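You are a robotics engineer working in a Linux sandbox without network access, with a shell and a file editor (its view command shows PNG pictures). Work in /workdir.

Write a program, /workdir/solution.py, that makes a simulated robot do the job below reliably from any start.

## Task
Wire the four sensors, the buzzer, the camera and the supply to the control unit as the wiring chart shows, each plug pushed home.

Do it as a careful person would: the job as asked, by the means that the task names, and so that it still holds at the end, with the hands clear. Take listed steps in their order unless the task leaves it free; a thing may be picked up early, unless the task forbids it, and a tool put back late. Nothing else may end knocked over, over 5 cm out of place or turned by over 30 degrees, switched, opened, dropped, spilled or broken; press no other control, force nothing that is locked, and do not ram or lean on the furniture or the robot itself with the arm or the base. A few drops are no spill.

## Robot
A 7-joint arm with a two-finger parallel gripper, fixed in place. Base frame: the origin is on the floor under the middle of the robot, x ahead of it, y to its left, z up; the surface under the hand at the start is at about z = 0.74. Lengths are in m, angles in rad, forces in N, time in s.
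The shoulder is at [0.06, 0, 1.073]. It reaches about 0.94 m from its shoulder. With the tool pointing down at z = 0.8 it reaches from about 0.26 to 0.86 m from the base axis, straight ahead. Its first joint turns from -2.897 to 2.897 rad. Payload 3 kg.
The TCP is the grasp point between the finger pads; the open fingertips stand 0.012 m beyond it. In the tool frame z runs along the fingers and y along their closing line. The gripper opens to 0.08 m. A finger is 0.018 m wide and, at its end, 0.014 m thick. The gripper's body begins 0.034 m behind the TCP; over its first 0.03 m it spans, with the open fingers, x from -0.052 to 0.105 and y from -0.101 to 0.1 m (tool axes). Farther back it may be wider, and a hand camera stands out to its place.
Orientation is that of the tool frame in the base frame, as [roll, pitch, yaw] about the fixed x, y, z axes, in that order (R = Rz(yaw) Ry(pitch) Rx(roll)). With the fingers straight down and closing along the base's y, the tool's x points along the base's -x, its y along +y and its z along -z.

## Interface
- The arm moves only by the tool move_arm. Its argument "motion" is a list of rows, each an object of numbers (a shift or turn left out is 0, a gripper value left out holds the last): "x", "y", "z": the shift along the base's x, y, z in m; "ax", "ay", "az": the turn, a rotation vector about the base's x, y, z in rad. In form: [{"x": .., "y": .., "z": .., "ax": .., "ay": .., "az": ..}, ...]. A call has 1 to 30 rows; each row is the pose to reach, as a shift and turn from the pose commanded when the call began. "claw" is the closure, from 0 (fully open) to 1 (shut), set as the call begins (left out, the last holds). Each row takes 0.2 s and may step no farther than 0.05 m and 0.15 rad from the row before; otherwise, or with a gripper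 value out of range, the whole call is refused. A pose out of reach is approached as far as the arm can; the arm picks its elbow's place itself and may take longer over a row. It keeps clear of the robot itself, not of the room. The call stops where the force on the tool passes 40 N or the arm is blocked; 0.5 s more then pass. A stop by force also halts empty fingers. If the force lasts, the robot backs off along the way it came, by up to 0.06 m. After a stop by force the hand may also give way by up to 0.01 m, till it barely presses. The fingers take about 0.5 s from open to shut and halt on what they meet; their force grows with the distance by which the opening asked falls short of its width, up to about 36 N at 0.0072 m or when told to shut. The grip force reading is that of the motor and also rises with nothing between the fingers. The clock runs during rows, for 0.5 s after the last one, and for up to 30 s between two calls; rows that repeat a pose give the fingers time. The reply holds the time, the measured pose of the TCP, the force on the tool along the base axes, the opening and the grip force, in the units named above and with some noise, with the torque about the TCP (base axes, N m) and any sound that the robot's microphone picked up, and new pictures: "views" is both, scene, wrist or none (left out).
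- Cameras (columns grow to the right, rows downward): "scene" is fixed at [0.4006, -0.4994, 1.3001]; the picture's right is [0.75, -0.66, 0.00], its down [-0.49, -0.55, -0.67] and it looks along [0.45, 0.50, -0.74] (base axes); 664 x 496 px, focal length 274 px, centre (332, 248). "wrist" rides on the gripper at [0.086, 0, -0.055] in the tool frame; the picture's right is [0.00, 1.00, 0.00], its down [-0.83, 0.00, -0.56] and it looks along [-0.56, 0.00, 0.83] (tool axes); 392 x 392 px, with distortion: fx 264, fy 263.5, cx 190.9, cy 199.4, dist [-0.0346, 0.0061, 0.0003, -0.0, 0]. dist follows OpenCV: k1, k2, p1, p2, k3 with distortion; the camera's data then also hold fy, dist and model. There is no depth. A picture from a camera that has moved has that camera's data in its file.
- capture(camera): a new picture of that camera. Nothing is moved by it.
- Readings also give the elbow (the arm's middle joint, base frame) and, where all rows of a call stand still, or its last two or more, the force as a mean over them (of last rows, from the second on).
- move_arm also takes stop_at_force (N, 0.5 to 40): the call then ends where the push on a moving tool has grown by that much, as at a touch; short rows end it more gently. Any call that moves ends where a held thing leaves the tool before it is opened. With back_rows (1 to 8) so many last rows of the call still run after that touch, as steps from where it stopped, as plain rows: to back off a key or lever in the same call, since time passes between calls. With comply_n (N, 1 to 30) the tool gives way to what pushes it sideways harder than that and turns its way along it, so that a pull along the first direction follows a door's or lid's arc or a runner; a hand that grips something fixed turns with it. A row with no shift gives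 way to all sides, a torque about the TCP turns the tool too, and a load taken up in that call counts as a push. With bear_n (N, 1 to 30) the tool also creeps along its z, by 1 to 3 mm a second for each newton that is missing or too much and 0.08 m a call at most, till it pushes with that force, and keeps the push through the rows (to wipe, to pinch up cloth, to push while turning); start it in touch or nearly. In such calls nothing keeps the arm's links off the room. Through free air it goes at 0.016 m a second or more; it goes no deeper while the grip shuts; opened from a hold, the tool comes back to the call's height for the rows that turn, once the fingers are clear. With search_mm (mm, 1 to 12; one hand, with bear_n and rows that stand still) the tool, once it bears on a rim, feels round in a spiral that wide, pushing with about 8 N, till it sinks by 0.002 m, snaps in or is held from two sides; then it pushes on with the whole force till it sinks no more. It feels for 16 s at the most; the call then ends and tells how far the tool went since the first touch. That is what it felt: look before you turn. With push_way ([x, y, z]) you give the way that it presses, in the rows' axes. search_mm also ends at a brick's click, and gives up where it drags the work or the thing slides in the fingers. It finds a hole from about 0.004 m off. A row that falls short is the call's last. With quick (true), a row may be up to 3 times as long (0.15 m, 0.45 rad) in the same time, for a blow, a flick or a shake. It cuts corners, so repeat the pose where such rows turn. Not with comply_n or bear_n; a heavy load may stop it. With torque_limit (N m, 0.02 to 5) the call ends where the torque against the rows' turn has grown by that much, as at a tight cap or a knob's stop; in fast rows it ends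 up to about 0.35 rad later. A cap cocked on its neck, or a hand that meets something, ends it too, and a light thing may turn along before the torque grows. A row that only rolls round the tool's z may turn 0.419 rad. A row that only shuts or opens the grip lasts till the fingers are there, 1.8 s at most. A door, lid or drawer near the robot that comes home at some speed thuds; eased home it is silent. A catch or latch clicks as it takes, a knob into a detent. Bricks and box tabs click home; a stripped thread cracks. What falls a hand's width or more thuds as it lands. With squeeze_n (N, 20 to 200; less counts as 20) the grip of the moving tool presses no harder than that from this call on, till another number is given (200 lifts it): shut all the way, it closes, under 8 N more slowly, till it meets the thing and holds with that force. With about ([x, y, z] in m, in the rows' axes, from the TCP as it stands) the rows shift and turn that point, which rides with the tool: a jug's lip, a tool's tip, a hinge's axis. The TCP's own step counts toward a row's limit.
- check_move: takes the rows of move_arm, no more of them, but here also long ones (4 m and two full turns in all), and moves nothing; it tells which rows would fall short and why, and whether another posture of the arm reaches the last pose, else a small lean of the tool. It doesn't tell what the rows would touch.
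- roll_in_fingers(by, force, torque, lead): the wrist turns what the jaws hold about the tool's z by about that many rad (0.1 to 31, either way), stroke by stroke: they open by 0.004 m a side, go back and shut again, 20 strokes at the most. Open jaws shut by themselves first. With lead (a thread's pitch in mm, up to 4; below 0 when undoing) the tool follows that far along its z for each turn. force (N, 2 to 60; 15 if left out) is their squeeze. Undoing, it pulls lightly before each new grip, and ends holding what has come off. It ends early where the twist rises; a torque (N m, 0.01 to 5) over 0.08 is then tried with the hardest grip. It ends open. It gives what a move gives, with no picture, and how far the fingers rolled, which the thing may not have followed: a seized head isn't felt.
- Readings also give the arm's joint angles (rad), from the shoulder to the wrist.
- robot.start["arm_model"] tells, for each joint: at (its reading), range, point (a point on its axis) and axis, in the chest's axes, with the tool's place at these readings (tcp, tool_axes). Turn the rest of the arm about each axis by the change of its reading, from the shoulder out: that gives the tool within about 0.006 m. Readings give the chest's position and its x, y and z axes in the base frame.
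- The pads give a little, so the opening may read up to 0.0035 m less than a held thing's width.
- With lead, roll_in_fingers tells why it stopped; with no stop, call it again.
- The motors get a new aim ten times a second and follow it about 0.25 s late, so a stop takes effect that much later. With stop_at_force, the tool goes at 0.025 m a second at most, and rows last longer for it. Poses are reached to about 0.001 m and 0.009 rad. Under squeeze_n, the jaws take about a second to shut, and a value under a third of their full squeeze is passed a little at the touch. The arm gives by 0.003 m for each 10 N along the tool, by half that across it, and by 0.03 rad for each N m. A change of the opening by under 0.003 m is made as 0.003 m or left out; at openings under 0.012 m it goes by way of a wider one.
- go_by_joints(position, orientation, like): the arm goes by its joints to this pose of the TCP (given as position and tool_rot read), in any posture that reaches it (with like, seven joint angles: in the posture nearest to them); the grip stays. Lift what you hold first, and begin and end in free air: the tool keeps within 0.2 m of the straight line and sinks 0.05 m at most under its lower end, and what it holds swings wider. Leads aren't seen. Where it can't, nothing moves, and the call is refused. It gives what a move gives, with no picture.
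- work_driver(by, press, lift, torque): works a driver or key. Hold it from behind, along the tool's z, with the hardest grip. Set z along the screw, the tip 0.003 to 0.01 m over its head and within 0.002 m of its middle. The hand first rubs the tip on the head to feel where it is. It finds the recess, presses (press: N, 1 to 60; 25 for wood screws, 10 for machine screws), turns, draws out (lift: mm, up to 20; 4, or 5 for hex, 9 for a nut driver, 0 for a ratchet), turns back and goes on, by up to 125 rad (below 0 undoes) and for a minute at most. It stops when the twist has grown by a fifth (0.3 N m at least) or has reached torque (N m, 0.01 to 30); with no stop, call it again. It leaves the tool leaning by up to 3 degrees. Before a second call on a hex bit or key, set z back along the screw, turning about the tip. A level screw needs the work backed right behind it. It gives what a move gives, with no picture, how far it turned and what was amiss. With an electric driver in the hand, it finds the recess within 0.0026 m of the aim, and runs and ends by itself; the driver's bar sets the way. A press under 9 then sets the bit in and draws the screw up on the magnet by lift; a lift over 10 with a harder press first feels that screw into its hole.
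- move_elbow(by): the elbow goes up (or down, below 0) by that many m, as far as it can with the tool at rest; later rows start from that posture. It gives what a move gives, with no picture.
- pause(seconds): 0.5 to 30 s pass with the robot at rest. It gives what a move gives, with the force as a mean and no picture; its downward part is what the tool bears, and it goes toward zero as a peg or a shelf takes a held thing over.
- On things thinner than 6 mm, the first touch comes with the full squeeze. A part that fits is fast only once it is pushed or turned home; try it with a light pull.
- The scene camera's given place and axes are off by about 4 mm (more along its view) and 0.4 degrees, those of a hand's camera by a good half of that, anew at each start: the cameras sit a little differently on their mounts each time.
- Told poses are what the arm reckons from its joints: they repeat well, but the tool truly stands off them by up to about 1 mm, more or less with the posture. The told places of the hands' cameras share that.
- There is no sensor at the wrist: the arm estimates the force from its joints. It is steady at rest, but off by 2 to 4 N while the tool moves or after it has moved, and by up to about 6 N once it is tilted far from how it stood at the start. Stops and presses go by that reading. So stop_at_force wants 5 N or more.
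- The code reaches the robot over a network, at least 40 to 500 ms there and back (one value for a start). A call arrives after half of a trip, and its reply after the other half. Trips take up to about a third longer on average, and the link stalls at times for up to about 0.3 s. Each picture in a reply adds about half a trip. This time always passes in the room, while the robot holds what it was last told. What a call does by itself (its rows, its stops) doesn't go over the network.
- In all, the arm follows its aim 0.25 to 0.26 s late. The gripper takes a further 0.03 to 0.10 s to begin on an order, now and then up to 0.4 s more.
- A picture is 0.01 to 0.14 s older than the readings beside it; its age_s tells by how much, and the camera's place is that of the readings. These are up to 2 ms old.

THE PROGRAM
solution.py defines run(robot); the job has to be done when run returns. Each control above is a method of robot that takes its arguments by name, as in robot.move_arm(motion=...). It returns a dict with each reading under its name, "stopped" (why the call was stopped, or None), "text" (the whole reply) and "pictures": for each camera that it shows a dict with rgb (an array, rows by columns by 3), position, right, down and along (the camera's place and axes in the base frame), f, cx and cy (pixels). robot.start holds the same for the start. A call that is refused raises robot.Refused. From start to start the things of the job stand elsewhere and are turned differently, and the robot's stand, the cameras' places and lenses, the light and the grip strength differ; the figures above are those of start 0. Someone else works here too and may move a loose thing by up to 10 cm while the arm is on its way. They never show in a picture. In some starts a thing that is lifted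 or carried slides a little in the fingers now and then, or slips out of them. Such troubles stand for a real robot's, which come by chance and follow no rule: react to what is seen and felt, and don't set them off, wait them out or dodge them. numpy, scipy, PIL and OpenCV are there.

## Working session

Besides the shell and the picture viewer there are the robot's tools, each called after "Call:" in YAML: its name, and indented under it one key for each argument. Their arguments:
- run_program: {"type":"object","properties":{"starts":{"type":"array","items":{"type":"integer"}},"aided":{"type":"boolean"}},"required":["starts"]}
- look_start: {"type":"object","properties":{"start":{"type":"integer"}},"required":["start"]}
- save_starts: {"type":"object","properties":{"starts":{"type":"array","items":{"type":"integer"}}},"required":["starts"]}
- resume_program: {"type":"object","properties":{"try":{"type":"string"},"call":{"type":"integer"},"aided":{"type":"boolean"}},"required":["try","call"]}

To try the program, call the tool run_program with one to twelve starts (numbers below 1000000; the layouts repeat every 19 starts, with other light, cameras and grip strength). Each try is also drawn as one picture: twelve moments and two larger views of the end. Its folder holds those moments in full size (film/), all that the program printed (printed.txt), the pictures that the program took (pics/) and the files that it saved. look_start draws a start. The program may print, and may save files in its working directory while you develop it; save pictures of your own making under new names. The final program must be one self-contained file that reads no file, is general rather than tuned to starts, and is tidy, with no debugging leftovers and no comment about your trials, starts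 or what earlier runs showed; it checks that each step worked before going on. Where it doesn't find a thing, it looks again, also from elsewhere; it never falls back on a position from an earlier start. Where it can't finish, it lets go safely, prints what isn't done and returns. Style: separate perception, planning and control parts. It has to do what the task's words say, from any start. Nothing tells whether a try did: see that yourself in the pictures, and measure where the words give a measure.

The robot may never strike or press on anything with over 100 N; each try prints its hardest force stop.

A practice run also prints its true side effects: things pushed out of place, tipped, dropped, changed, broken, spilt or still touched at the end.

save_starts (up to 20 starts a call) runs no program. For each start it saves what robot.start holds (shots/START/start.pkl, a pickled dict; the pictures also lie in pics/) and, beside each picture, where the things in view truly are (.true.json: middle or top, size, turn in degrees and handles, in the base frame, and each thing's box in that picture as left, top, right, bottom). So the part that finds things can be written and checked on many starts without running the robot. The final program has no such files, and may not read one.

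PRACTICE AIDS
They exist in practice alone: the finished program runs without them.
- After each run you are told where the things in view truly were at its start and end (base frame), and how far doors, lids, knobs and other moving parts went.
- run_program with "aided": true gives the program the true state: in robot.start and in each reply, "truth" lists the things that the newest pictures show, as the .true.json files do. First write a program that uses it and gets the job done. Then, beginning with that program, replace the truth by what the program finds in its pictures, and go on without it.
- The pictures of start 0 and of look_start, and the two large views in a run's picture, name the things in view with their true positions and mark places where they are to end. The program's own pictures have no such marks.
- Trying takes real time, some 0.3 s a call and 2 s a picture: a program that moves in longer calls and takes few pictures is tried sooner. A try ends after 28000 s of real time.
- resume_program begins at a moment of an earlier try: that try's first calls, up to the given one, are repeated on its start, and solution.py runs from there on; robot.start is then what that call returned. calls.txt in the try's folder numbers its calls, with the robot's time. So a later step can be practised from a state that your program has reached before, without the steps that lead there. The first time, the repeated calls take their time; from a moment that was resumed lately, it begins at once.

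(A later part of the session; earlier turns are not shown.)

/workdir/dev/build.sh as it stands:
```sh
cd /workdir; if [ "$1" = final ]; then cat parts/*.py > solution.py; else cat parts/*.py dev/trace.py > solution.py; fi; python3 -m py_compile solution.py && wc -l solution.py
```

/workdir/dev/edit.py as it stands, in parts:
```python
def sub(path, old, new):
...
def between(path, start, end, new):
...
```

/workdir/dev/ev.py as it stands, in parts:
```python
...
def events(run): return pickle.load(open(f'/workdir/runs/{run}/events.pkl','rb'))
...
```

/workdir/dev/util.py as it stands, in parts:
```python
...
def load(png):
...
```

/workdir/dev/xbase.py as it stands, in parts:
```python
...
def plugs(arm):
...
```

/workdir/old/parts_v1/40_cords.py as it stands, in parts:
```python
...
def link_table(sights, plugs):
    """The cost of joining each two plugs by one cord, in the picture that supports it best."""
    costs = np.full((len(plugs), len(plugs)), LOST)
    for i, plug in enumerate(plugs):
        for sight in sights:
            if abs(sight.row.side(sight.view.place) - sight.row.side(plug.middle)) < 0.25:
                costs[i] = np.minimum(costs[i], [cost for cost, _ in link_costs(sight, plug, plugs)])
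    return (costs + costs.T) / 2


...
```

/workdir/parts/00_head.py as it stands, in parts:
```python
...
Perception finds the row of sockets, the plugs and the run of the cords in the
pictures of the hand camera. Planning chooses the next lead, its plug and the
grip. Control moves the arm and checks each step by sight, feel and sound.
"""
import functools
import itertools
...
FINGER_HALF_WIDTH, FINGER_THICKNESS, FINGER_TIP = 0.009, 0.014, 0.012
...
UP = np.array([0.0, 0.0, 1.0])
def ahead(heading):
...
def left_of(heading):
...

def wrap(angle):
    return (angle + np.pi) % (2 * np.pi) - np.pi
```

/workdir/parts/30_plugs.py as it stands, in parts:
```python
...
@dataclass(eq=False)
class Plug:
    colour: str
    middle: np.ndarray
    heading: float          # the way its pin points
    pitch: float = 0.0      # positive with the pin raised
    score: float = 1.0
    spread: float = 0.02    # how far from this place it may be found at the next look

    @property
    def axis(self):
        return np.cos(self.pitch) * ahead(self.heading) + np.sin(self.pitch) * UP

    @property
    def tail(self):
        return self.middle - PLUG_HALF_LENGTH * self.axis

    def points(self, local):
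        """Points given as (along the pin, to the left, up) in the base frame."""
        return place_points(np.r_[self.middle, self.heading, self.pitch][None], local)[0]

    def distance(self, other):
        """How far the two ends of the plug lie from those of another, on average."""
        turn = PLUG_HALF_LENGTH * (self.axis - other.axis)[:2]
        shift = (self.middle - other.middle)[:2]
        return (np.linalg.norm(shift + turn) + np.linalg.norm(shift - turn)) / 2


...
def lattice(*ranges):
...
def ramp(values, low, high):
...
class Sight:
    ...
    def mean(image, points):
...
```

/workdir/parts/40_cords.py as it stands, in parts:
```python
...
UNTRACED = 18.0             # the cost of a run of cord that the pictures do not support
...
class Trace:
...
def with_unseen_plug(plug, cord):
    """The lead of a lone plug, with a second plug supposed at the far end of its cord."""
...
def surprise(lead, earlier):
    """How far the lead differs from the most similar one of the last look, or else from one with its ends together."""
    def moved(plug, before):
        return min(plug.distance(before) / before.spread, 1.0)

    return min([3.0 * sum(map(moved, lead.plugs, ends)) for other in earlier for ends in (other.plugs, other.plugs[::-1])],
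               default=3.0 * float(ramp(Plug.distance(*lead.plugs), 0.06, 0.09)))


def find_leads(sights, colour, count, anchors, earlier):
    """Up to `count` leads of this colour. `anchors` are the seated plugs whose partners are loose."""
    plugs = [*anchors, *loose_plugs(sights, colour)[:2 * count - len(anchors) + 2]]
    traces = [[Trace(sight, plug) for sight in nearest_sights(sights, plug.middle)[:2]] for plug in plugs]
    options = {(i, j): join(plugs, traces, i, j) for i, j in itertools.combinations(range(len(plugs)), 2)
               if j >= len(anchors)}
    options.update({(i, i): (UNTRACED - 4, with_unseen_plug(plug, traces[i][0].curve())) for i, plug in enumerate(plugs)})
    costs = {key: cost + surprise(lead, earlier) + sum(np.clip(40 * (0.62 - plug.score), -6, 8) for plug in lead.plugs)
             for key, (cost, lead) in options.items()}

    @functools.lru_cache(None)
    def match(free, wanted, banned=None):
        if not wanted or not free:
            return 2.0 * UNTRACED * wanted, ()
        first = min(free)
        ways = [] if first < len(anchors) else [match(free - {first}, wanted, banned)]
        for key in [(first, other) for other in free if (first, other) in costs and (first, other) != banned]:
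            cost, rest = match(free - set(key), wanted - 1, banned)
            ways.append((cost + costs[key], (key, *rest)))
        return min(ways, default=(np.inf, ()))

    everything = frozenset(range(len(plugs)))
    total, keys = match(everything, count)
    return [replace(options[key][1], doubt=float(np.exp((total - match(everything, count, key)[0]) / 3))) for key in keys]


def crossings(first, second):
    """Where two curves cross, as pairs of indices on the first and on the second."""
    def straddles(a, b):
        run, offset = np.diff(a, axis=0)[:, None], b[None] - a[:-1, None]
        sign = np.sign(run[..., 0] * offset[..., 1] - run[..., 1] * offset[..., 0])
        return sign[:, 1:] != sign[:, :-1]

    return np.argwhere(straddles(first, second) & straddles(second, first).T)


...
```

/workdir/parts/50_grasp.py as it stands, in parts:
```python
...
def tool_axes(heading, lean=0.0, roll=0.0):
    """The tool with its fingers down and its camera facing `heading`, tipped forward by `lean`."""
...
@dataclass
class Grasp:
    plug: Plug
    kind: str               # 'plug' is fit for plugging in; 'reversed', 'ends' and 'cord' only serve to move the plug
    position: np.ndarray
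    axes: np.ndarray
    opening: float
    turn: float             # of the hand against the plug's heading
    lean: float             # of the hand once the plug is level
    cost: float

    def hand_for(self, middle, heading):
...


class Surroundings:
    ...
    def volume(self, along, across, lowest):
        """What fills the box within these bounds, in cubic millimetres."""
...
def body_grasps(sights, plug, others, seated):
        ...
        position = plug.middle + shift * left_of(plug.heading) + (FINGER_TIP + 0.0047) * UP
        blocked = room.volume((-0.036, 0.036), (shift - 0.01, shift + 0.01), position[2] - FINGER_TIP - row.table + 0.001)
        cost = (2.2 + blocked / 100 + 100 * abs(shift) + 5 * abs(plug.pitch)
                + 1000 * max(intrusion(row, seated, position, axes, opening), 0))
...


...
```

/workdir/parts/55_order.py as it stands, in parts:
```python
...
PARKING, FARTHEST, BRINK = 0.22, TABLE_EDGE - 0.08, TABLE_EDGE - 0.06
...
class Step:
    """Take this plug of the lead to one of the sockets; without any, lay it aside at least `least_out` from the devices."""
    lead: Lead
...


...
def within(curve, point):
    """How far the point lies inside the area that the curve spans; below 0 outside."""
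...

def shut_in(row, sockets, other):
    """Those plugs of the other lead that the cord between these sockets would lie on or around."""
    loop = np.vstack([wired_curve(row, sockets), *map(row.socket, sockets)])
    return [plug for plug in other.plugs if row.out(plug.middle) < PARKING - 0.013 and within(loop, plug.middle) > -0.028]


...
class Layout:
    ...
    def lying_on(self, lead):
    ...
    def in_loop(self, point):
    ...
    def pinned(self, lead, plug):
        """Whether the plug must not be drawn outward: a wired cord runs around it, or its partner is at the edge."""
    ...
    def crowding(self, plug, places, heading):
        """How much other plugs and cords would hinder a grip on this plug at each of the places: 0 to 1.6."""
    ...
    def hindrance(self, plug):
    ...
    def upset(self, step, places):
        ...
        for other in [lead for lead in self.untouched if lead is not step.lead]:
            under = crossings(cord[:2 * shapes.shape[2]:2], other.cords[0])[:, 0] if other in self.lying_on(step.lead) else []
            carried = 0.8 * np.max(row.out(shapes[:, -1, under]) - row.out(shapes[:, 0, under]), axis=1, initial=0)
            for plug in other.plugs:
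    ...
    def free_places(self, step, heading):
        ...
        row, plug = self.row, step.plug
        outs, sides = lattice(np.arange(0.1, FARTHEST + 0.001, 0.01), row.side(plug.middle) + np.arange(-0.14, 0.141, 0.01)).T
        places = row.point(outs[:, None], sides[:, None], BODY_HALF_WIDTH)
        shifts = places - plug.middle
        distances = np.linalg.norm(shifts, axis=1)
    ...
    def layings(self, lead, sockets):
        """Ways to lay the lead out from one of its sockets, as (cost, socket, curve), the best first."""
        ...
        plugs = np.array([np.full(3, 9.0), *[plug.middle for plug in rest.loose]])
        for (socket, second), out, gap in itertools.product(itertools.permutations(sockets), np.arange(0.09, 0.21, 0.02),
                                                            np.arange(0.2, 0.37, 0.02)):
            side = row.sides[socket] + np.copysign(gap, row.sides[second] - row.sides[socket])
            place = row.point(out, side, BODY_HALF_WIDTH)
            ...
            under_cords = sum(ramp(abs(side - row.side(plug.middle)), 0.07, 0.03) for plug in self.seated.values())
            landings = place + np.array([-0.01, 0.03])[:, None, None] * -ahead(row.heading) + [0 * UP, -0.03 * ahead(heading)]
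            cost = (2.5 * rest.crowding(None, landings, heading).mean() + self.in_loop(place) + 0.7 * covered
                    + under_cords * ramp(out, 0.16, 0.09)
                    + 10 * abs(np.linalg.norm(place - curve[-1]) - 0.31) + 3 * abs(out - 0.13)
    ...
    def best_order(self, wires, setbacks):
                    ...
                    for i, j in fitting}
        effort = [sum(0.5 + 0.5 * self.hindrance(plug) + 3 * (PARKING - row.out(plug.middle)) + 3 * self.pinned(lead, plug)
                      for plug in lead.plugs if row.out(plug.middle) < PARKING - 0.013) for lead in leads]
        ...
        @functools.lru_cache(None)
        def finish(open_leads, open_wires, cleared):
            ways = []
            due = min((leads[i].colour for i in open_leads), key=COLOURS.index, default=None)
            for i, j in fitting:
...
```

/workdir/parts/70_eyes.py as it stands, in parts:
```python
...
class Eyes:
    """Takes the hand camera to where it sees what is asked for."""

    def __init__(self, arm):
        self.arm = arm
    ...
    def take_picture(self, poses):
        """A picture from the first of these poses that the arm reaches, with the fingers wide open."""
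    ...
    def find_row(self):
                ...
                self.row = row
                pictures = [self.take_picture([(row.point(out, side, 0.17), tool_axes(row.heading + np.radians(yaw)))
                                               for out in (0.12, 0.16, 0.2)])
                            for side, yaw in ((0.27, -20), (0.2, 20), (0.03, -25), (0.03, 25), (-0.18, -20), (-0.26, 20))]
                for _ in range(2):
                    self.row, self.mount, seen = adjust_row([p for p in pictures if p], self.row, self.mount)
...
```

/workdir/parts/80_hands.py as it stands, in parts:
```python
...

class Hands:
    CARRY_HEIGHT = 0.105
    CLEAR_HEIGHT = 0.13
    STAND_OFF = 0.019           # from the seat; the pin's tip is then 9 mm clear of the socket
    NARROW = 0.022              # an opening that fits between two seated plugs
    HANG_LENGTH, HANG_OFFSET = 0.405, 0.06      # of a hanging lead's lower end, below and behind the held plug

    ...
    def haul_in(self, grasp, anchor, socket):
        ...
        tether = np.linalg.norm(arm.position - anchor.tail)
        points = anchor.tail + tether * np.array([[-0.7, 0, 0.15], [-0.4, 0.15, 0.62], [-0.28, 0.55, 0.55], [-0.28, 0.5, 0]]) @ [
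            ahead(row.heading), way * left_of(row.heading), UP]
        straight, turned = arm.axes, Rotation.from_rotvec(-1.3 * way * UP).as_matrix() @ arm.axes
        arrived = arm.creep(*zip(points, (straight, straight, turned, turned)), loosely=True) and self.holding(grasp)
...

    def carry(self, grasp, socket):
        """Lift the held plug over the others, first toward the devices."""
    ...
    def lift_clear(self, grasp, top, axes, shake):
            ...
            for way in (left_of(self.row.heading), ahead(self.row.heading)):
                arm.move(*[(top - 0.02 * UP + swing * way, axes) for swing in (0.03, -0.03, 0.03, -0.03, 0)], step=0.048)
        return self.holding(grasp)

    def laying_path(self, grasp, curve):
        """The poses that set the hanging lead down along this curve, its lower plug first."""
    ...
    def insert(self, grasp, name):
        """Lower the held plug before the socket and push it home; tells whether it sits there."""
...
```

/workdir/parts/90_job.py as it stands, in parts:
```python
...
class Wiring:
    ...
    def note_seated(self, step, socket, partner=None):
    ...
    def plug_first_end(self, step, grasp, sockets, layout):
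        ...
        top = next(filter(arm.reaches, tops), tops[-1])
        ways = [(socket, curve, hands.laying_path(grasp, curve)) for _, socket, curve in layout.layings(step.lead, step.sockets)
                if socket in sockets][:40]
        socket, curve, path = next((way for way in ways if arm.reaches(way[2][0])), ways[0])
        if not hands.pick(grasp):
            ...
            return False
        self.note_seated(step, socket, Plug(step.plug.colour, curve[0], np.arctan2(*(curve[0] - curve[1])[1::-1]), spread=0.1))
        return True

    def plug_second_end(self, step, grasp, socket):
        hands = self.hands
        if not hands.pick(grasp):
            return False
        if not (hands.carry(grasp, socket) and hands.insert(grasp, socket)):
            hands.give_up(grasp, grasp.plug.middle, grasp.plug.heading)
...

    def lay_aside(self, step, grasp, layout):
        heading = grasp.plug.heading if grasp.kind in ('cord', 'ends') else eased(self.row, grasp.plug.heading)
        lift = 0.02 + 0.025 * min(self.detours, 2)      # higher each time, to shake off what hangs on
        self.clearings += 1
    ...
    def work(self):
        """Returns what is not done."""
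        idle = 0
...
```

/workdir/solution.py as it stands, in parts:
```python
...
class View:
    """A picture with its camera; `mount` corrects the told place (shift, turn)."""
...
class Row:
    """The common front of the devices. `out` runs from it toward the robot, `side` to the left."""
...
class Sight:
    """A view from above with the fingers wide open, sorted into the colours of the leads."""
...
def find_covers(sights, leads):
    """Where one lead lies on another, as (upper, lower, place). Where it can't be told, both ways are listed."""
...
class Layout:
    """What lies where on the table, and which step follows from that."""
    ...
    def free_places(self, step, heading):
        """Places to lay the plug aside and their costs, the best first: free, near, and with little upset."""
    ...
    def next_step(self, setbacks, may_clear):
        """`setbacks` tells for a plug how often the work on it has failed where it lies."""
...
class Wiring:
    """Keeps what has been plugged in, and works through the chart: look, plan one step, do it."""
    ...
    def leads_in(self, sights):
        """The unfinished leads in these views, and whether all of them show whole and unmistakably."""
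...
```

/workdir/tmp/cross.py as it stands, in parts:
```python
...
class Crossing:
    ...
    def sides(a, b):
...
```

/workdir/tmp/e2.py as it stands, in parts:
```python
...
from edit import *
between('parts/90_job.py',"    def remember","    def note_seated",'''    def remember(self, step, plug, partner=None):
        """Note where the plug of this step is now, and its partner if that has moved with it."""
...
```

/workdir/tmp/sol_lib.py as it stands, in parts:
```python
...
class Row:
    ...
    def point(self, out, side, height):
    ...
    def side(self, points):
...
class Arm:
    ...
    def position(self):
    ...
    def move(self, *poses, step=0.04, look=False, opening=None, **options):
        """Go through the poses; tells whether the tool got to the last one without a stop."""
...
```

```bash
cd /workdir; grep -n "arctan2" parts/*.py | cut -c1-170; python3 - <<'E'
import sys,re,glob; sys.path.insert(0,'dev')
from edit import *
sub('parts/00_head.py','''def wrap(angle):''','''def heading_of(vector):
    return np.arctan2(vector[1], vector[0])


def wrap(angle):''')
sub('parts/00_head.py','''pictures of the hand camera. Planning chooses the next lead, its plug and the
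grip. Control moves the arm and checks each step by sight, feel and sound.
''','''pictures of the hand camera. Planning chooses the next lead, its plug and the
grip: the sensors first, then the buzzer, the camera and last the supply.
Control moves the arm and checks each step by sight, feel and sound.
''')
for f in glob.glob('parts/*.py'):
    s=open(f).read()
    s=re.sub(r'np\.arctan2\(\*\((.+?)\)\[1::-1\]\)',r'heading_of(\1)',s)
    s=re.sub(r'np\.arctan2\(([\w.\[\]]+)\[1\], \1\[0\]\)',lambda m:m.group(0) if m.group(1)=='vector' else f'heading_of({m.group(1)})',s)
    open(f,'w').write(s)
C='parts/40_cords.py'
between(C,"    return min([3.0 * sum(map(moved",'\n\ndef find_leads','''    changes = [sum(map(moved, lead.plugs, ends)) for other in earlier for ends in (other.plugs, other.plugs[::-1])]
    return 3.0 * min(changes, default=float(ramp(Plug.distance(*lead.plugs), 0.06, 0.09)))
''')
between(C,"    options.update({(i, i)","    costs = {key","""    for i, plug in enumerate(plugs):
        options[i, i] = (UNTRACED - 4, with_unseen_plug(plug, traces[i][0].curve()))
""")
between(C,"    return [replace(options[key][1], doubt","\n\ndef crossings","""    margins = {key: match(everything, count, key)[0] - total for key in keys}
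    return [replace(options[key][1], doubt=float(np.exp(-margin / 3))) for key, margin in margins.items()]
""")
sub(C,"""    def match(free, wanted, banned=None):
""","""    def match(free, wanted, banned=None):
        \"\"\"The cheapest way to make so many leads of the free plugs without the banned pair: its cost and pairs.\"\"\"
""")
sub('parts/50_grasp.py',"""        blocked = room.volume((-0.036, 0.036), (shift - 0.01, shift + 0.01), position[2] - FINGER_TIP - row.table + 0.001)
""","""        tip = position[2] - FINGER_TIP - row.table
        blocked = room.volume((-0.036, 0.036), (shift - 0.01, shift + 0.01), tip + 0.001)
""")
sub('parts/50_grasp.py',"""class Grasp:
""","""class Grasp:
    \"\"\"A pose of the tool at which the fingers close on a plug or on its cord.\"\"\"
""")
sub('parts/30_plugs.py',"""class Plug:
""","""class Plug:
    \"\"\"Where a plug is, and how clearly it was seen there; a score of 0 marks one that is only supposed.\"\"\"
""")
O='parts/55_order.py'
sub(O,'''"""Take this plug of the lead to one of the sockets; without any, lay it aside at least `least_out` from the devices."""''','''"""Take this plug of the lead to one of the sockets; without any, lay it `least_out` or more from the devices."""''')
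sub(O,"""    return [plug for plug in other.plugs if row.out(plug.middle) < PARKING - 0.013 and within(loop, plug.middle) > -0.028]
""","""    return [plug for plug in other.plugs if not parked(row, plug) and within(loop, plug.middle) > -0.028]
""")
sub(O,"""def shut_in(row""","""def parked(row, plug):
    return row.out(plug.middle) >= PARKING - 0.013


def shut_in(row""")
sub(O,"""            under = crossings(cord[:2 * shapes.shape[2]:2], other.cords[0])[:, 0] if other in self.lying_on(step.lead) else []
""","""            covered = other in self.lying_on(step.lead)
            under = crossings(cord[:2 * shapes.shape[2]:2], other.cords[0])[:, 0] if covered else []
""")
sub(O,"""        outs, sides = lattice(np.arange(0.1, FARTHEST + 0.001, 0.01), row.side(plug.middle) + np.arange(-0.14, 0.141, 0.01)).T
""","""        outs, sides = lattice(np.arange(0.1, FARTHEST + 0.001, 0.01),
                              row.side(plug.middle) + np.arange(-0.14, 0.141, 0.01)).T
""")
between(O,"        for (socket, second), out, gap in","            side = row.sides[socket]","""        outs, gaps = np.arange(0.09, 0.21, 0.02), np.arange(0.2, 0.37, 0.02)
        for (socket, second), out, gap in itertools.product(itertools.permutations(sockets), outs, gaps):
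""")
between(O,"            landings = place","            cost = (2.5","""            scatter = np.array([0.01, -0.03])[:, None, None] * ahead(row.heading) + [0 * UP, -0.03 * ahead(heading)]
""")
sub(O,"rest.crowding(None, landings, heading).mean() + self.in_loop(place) + 0.7 * covered\n                    + under_cords","rest.crowding(None, place + scatter, heading).mean() + self.in_loop(place)\n                    + 0.7 * covered + under_cords")
between(O,"        effort = [sum(","        above = ","""        effort = [sum(0.5 + 0.5 * self.hindrance(plug) + 3 * (PARKING - row.out(plug.middle) + self.pinned(lead, plug))
                      for plug in lead.plugs if not parked(row, plug)) for lead in leads]
""")
sub(O,"""        def finish(open_leads, open_wires, cleared):
""","""        def finish(open_leads, open_wires, cleared):
            \"\"\"The least cost of the remaining work, and the lead and wire that it begins with.\"\"\"
""")
Y='parts/70_eyes.py'
between(Y,"                pictures = [self.take_picture([(row.point","                for _ in range(2)","""                pictures = [self.take_picture([(row.point(out, side, 0.17), tool_axes(row.heading + np.radians(yaw)))
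                                               for out in (0.12, 0.16, 0.2)]) for side, yaw in self.ROW_VIEWS]
""")
sub(Y,'''what is asked for."""
''','''what is asked for."""
    ROW_VIEWS = ((0.27, -20), (0.2, 20), (0.03, -25), (0.03, 25), (-0.18, -20), (-0.26, 20))    # side, yaw in degrees
''')
H='parts/80_hands.py'
between(H,"        points = anchor.tail + tether","        straight, turned","""        arc = np.array([[-0.7, 0, 0.15], [-0.4, 0.15, 0.62], [-0.28, 0.55, 0.55], [-0.28, 0.5, 0]])
        points = anchor.tail + tether * arc @ [ahead(row.heading), way * left_of(row.heading), UP]
""")
sub(H,"""                arm.move(*[(top - 0.02 * UP + swing * way, axes) for swing in (0.03, -0.03, 0.03, -0.03, 0)], step=0.048)
""","""                swings = [(top - 0.02 * UP + swing * way, axes) for swing in (0.03, -0.03, 0.03, -0.03, 0)]
                arm.move(*swings, step=0.048)
""")
sub(H,"def carry(self, grasp, socket):","def carry(self, socket):")
sub(H,"class Hands:\n",'class Hands:\n    """The handling of one plug. Each move gives way to what holds it back and tells whether it worked."""\n')
sub(H,"# of a hanging lead's lower end, below and behind the held plug","# of a hanging lead's lower end, below and behind the held plug")
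J='parts/90_job.py'
sub(J,"hands.carry(grasp, socket)","hands.carry(socket)")
between(J,"        ways = [(socket, curve, hands.laying_path","        socket, curve, path =","""        ways = [(socket, curve, hands.laying_path(grasp, curve))
                for _, socket, curve in layout.layings(step.lead, step.sockets) if socket in sockets][:40]
""")
between(J,"        self.note_seated(step, socket, Plug(","        return True\n\n    def plug_second_end","""        self.note_seated(step, socket, Plug(step.plug.colour, curve[0], heading_of(curve[0] - curve[1]), spread=0.1))
""")
sub(J,"""    def plug_second_end(self, step, grasp, socket):
""","""    def plug_second_end(self, step, grasp, socket):
        \"\"\"Carry the loose plug of a half-wired lead to its socket and plug it in.\"\"\"
""")
sub(J,"""    def lay_aside(self, step, grasp, layout):
""","""    def lay_aside(self, step, grasp, layout):
        \"\"\"Move the plug to a free place, out of the way or where it can be gripped better.\"\"\"
""")
sub(J,'''        """Returns what is not done."""''','''        """Go on until every socket is filled or nothing more can be tried; returns what is not done."""''')
E
sh dev/build.sh final; awk 'length>120{print FILENAME":"FNR": "$0}' parts/*.py; diff -r old/parts_v7 parts | grep "^>" | grep heading_of | cut -c1-150
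```

```text
parts/20_row.py:40:    gaze = np.arctan2(view.axes[2, 1], view.axes[2, 0])
parts/20_row.py:67:            heading = np.arctan2(-span[0], span[1])
parts/40_cords.py:53:        return np.r_[tail[:2], np.arctan2(*(beyond - tail)[1::-1])]
parts/40_cords.py:104:    heading = np.arctan2(*(cord[-1] - cord[-3])[1::-1])
parts/50_grasp.py:115:        heading = np.arctan2(*(cord[k - 2] - cord[k + 2])[1::-1])
parts/50_grasp.py:123:        outward = np.arctan2(point[1], point[0])
parts/55_order.py:68:    headings = [np.tile(np.arctan2(run[:, 1], run[:, 0]), (len(shifts), 1))]
parts/55_order.py:201:            heading = np.arctan2(*(curve[0] - curve[1])[1::-1])
parts/60_arm.py:60:            return wrap(np.arctan2(-axes[0, 1], axes[1, 1]) - np.arctan2(position[1], position[0]) - self.MID_TURN)
parts/60_arm.py:64:            swing = wrap(np.arctan2(pose[0][1], pose[0][0]) - np.arctan2(last[0][1], last[0][0]))
parts/70_eyes.py:60:        outward = np.arctan2(plug.middle[1], plug.middle[0])
parts/80_hands.py:107:        headings = np.arctan2(run[:, 1], run[:, 0])
parts/90_job.py:103:        self.note_seated(step, socket, Plug(step.plug.colour, curve[0], np.arctan2(*(curve[0] - curve[1])[1::-1]), spread=0.1))
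1658 solution.py
> def heading_of(vector):
>         return np.r_[tail[:2], heading_of(beyond - tail)]
>     heading = heading_of(cord[-1] - cord[-3])
>         heading = heading_of(cord[k - 2] - cord[k + 2])
>         outward = heading_of(point)
>             heading = heading_of(curve[0] - curve[1])
>             return wrap(np.arctan2(-axes[0, 1], axes[1, 1]) - heading_of(position) - self.MID_TURN)
>             swing = wrap(heading_of(pose[0]) - heading_of(last[0]))
>         outward = heading_of(plug.middle)
>         self.note_seated(step, socket, Plug(step.plug.colour, curve[0], heading_of(curve[0] - curve[1]), spread=0.1))
```

```bash
cd /workdir; cat old/parts_v7/*.py > tmp/v7.py; cp solution.py tmp/v8.py; cat > tmp/eq.py <<'E'
import sys,pickle,numpy as np; sys.path.insert(0,'/workdir/tmp')
import v7,v8
def go(S,e):
    row=S.Row(*e['row'][:3]); seated={n:S.Plug(*d['plug']) for n,d in zip(e['names'],e['seated'])}
    G=[S.Sight(S.View(p,e['row'][3]),row,list(seated.values())) for p in e['pics']]
    class Ey: pass
    ey=Ey(); ey.row=row; w=S.Wiring(None,ey); w.seated=seated
    L,_=w.leads_in(G); w.earlier=L; L,_=w.leads_in(G)
    lay=S.Layout(row,L,seated,S.find_covers(G,L)); s=lay.next_step(lambda p:0,True)
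    out=[l.doubt for l in L]+list(s.plug.middle)
    out+=[c for c,_,_ in lay.layings(s.lead,s.sockets)[:5]] if len(s.sockets)==2 else list(lay.free_places(s,s.plug.heading)[1][:5])
    return np.array(out),s.sockets
for run in ('022_start87','022_start107'):
    E=[e for e in pickle.load(open(f'runs/{run}/events.pkl','rb')) if e.get('leads')]
    for e in E[0:20:4]:
        a,b=go(v7,e),go(v8,e); print(run,a[1],a[1]==b[1],np.abs(a[0]-b[0]).max())
E
python3 tmp/eq.py; grep -n "print(\|open(\|start [0-9]\|trial\|debug\|TODO" solution.py; sed -n '/^class Wiring/,$p' solution.py | sed -n '84,125p'
```

```text
022_start87 () True 0.0
022_start87 () True 0.0
022_start87 ('sensor C', 'unit C') True 0.0
022_start87 () True 0.0
022_start87 () True 0.0
022_start107 () True 0.0
022_start107 ('sensor D', 'unit D') True 0.0
022_start107 ('sensor A', 'unit A') True 0.0
022_start107 () True 0.0
022_start107 ('buzzer',) True 0.0
238:        trial, trial_mount = unpack(x)
242:                seen = View(picture, trial_mount).project([trial.socket(name) for name in rings])
1658:    print('Not done: ' + ', '.join(undone) + '.' if undone else 'All fourteen plugs are home.')
        tops = [hands.hanging_pose(grasp, point, heading, 0.1) for point in layout.lifting_points(step)]
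        top = next(filter(arm.reaches, tops), tops[-1])
        ways = [(socket, curve, hands.laying_path(grasp, curve))
                for _, socket, curve in layout.layings(step.lead, step.sockets) if socket in sockets][:40]
        socket, curve, path = next((way for way in ways if arm.reaches(way[2][0])), ways[0])
        if not hands.pick(grasp):
            return False
        if not hands.lift_clear(grasp, *top, shake=layout.first_catch(step.lead, step.plug) is not None):
            hands.give_up(grasp, grasp.plug.middle, heading)
            return False
        if not (arm.creep(*path, loosely=True) and hands.insert(grasp, socket)):
            hands.give_up(grasp, row.point(max(row.out(arm.position), 0.08), row.side(arm.position), 0.0), row.heading)
            return False
        self.note_seated(step, socket, Plug(step.plug.colour, curve[0], heading_of(curve[0] - curve[1]), spread=0.1))
        return True

    def plug_second_end(self, step, grasp, socket):
        """Carry the loose plug of a half-wired lead to its socket and plug it in."""
        hands = self.hands
        if not hands.pick(grasp):
            return False
        if not (hands.carry(socket) and hands.insert(grasp, socket)):
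            hands.give_up(grasp, grasp.plug.middle, grasp.plug.heading)
            return False
        self.note_seated(step, socket)
        return True

    def lay_aside(self, step, grasp, layout):
        """Move the plug to a free place, out of the way or where it can be gripped better."""
        heading = grasp.plug.heading if grasp.kind in ('cord', 'ends') else eased(self.row, grasp.plug.heading)
        lift = 0.02 + 0.025 * min(self.detours, 2)      # higher each time, to shake off what hangs on
        self.clearings += 1
        self.detours = self.detours + 1 if step.sockets else 0
        for place in layout.free_places(step, heading)[0][:40:2]:
            if self.arm.reaches((grasp.position, grasp.axes), self.hands.laying_pose(grasp, place, heading)):
                if not (self.hands.pick(grasp) and self.hands.lay_down(grasp, place, heading, lift)):
                    return False
                self.remember(step, Plug(step.plug.colour, place, heading))
                return True
        return False

    def carry_out(self, step, layout):
```

```bash
cd /workdir; sed -i 's/trial, trial_mount = unpack/fitted, fitted_mount = unpack/; s/View(picture, trial_mount).project(\[trial.socket/View(picture, fitted_mount).project([fitted.socket/' parts/20_row.py; grep -c trial parts/20_row.py; sh dev/build.sh final; cp -r parts old/parts_v8; md5sum solution.py
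```

```text
0
1658 solution.py
9832d2ebdc6ed686c5e775d4545a4bd3  solution.py
```

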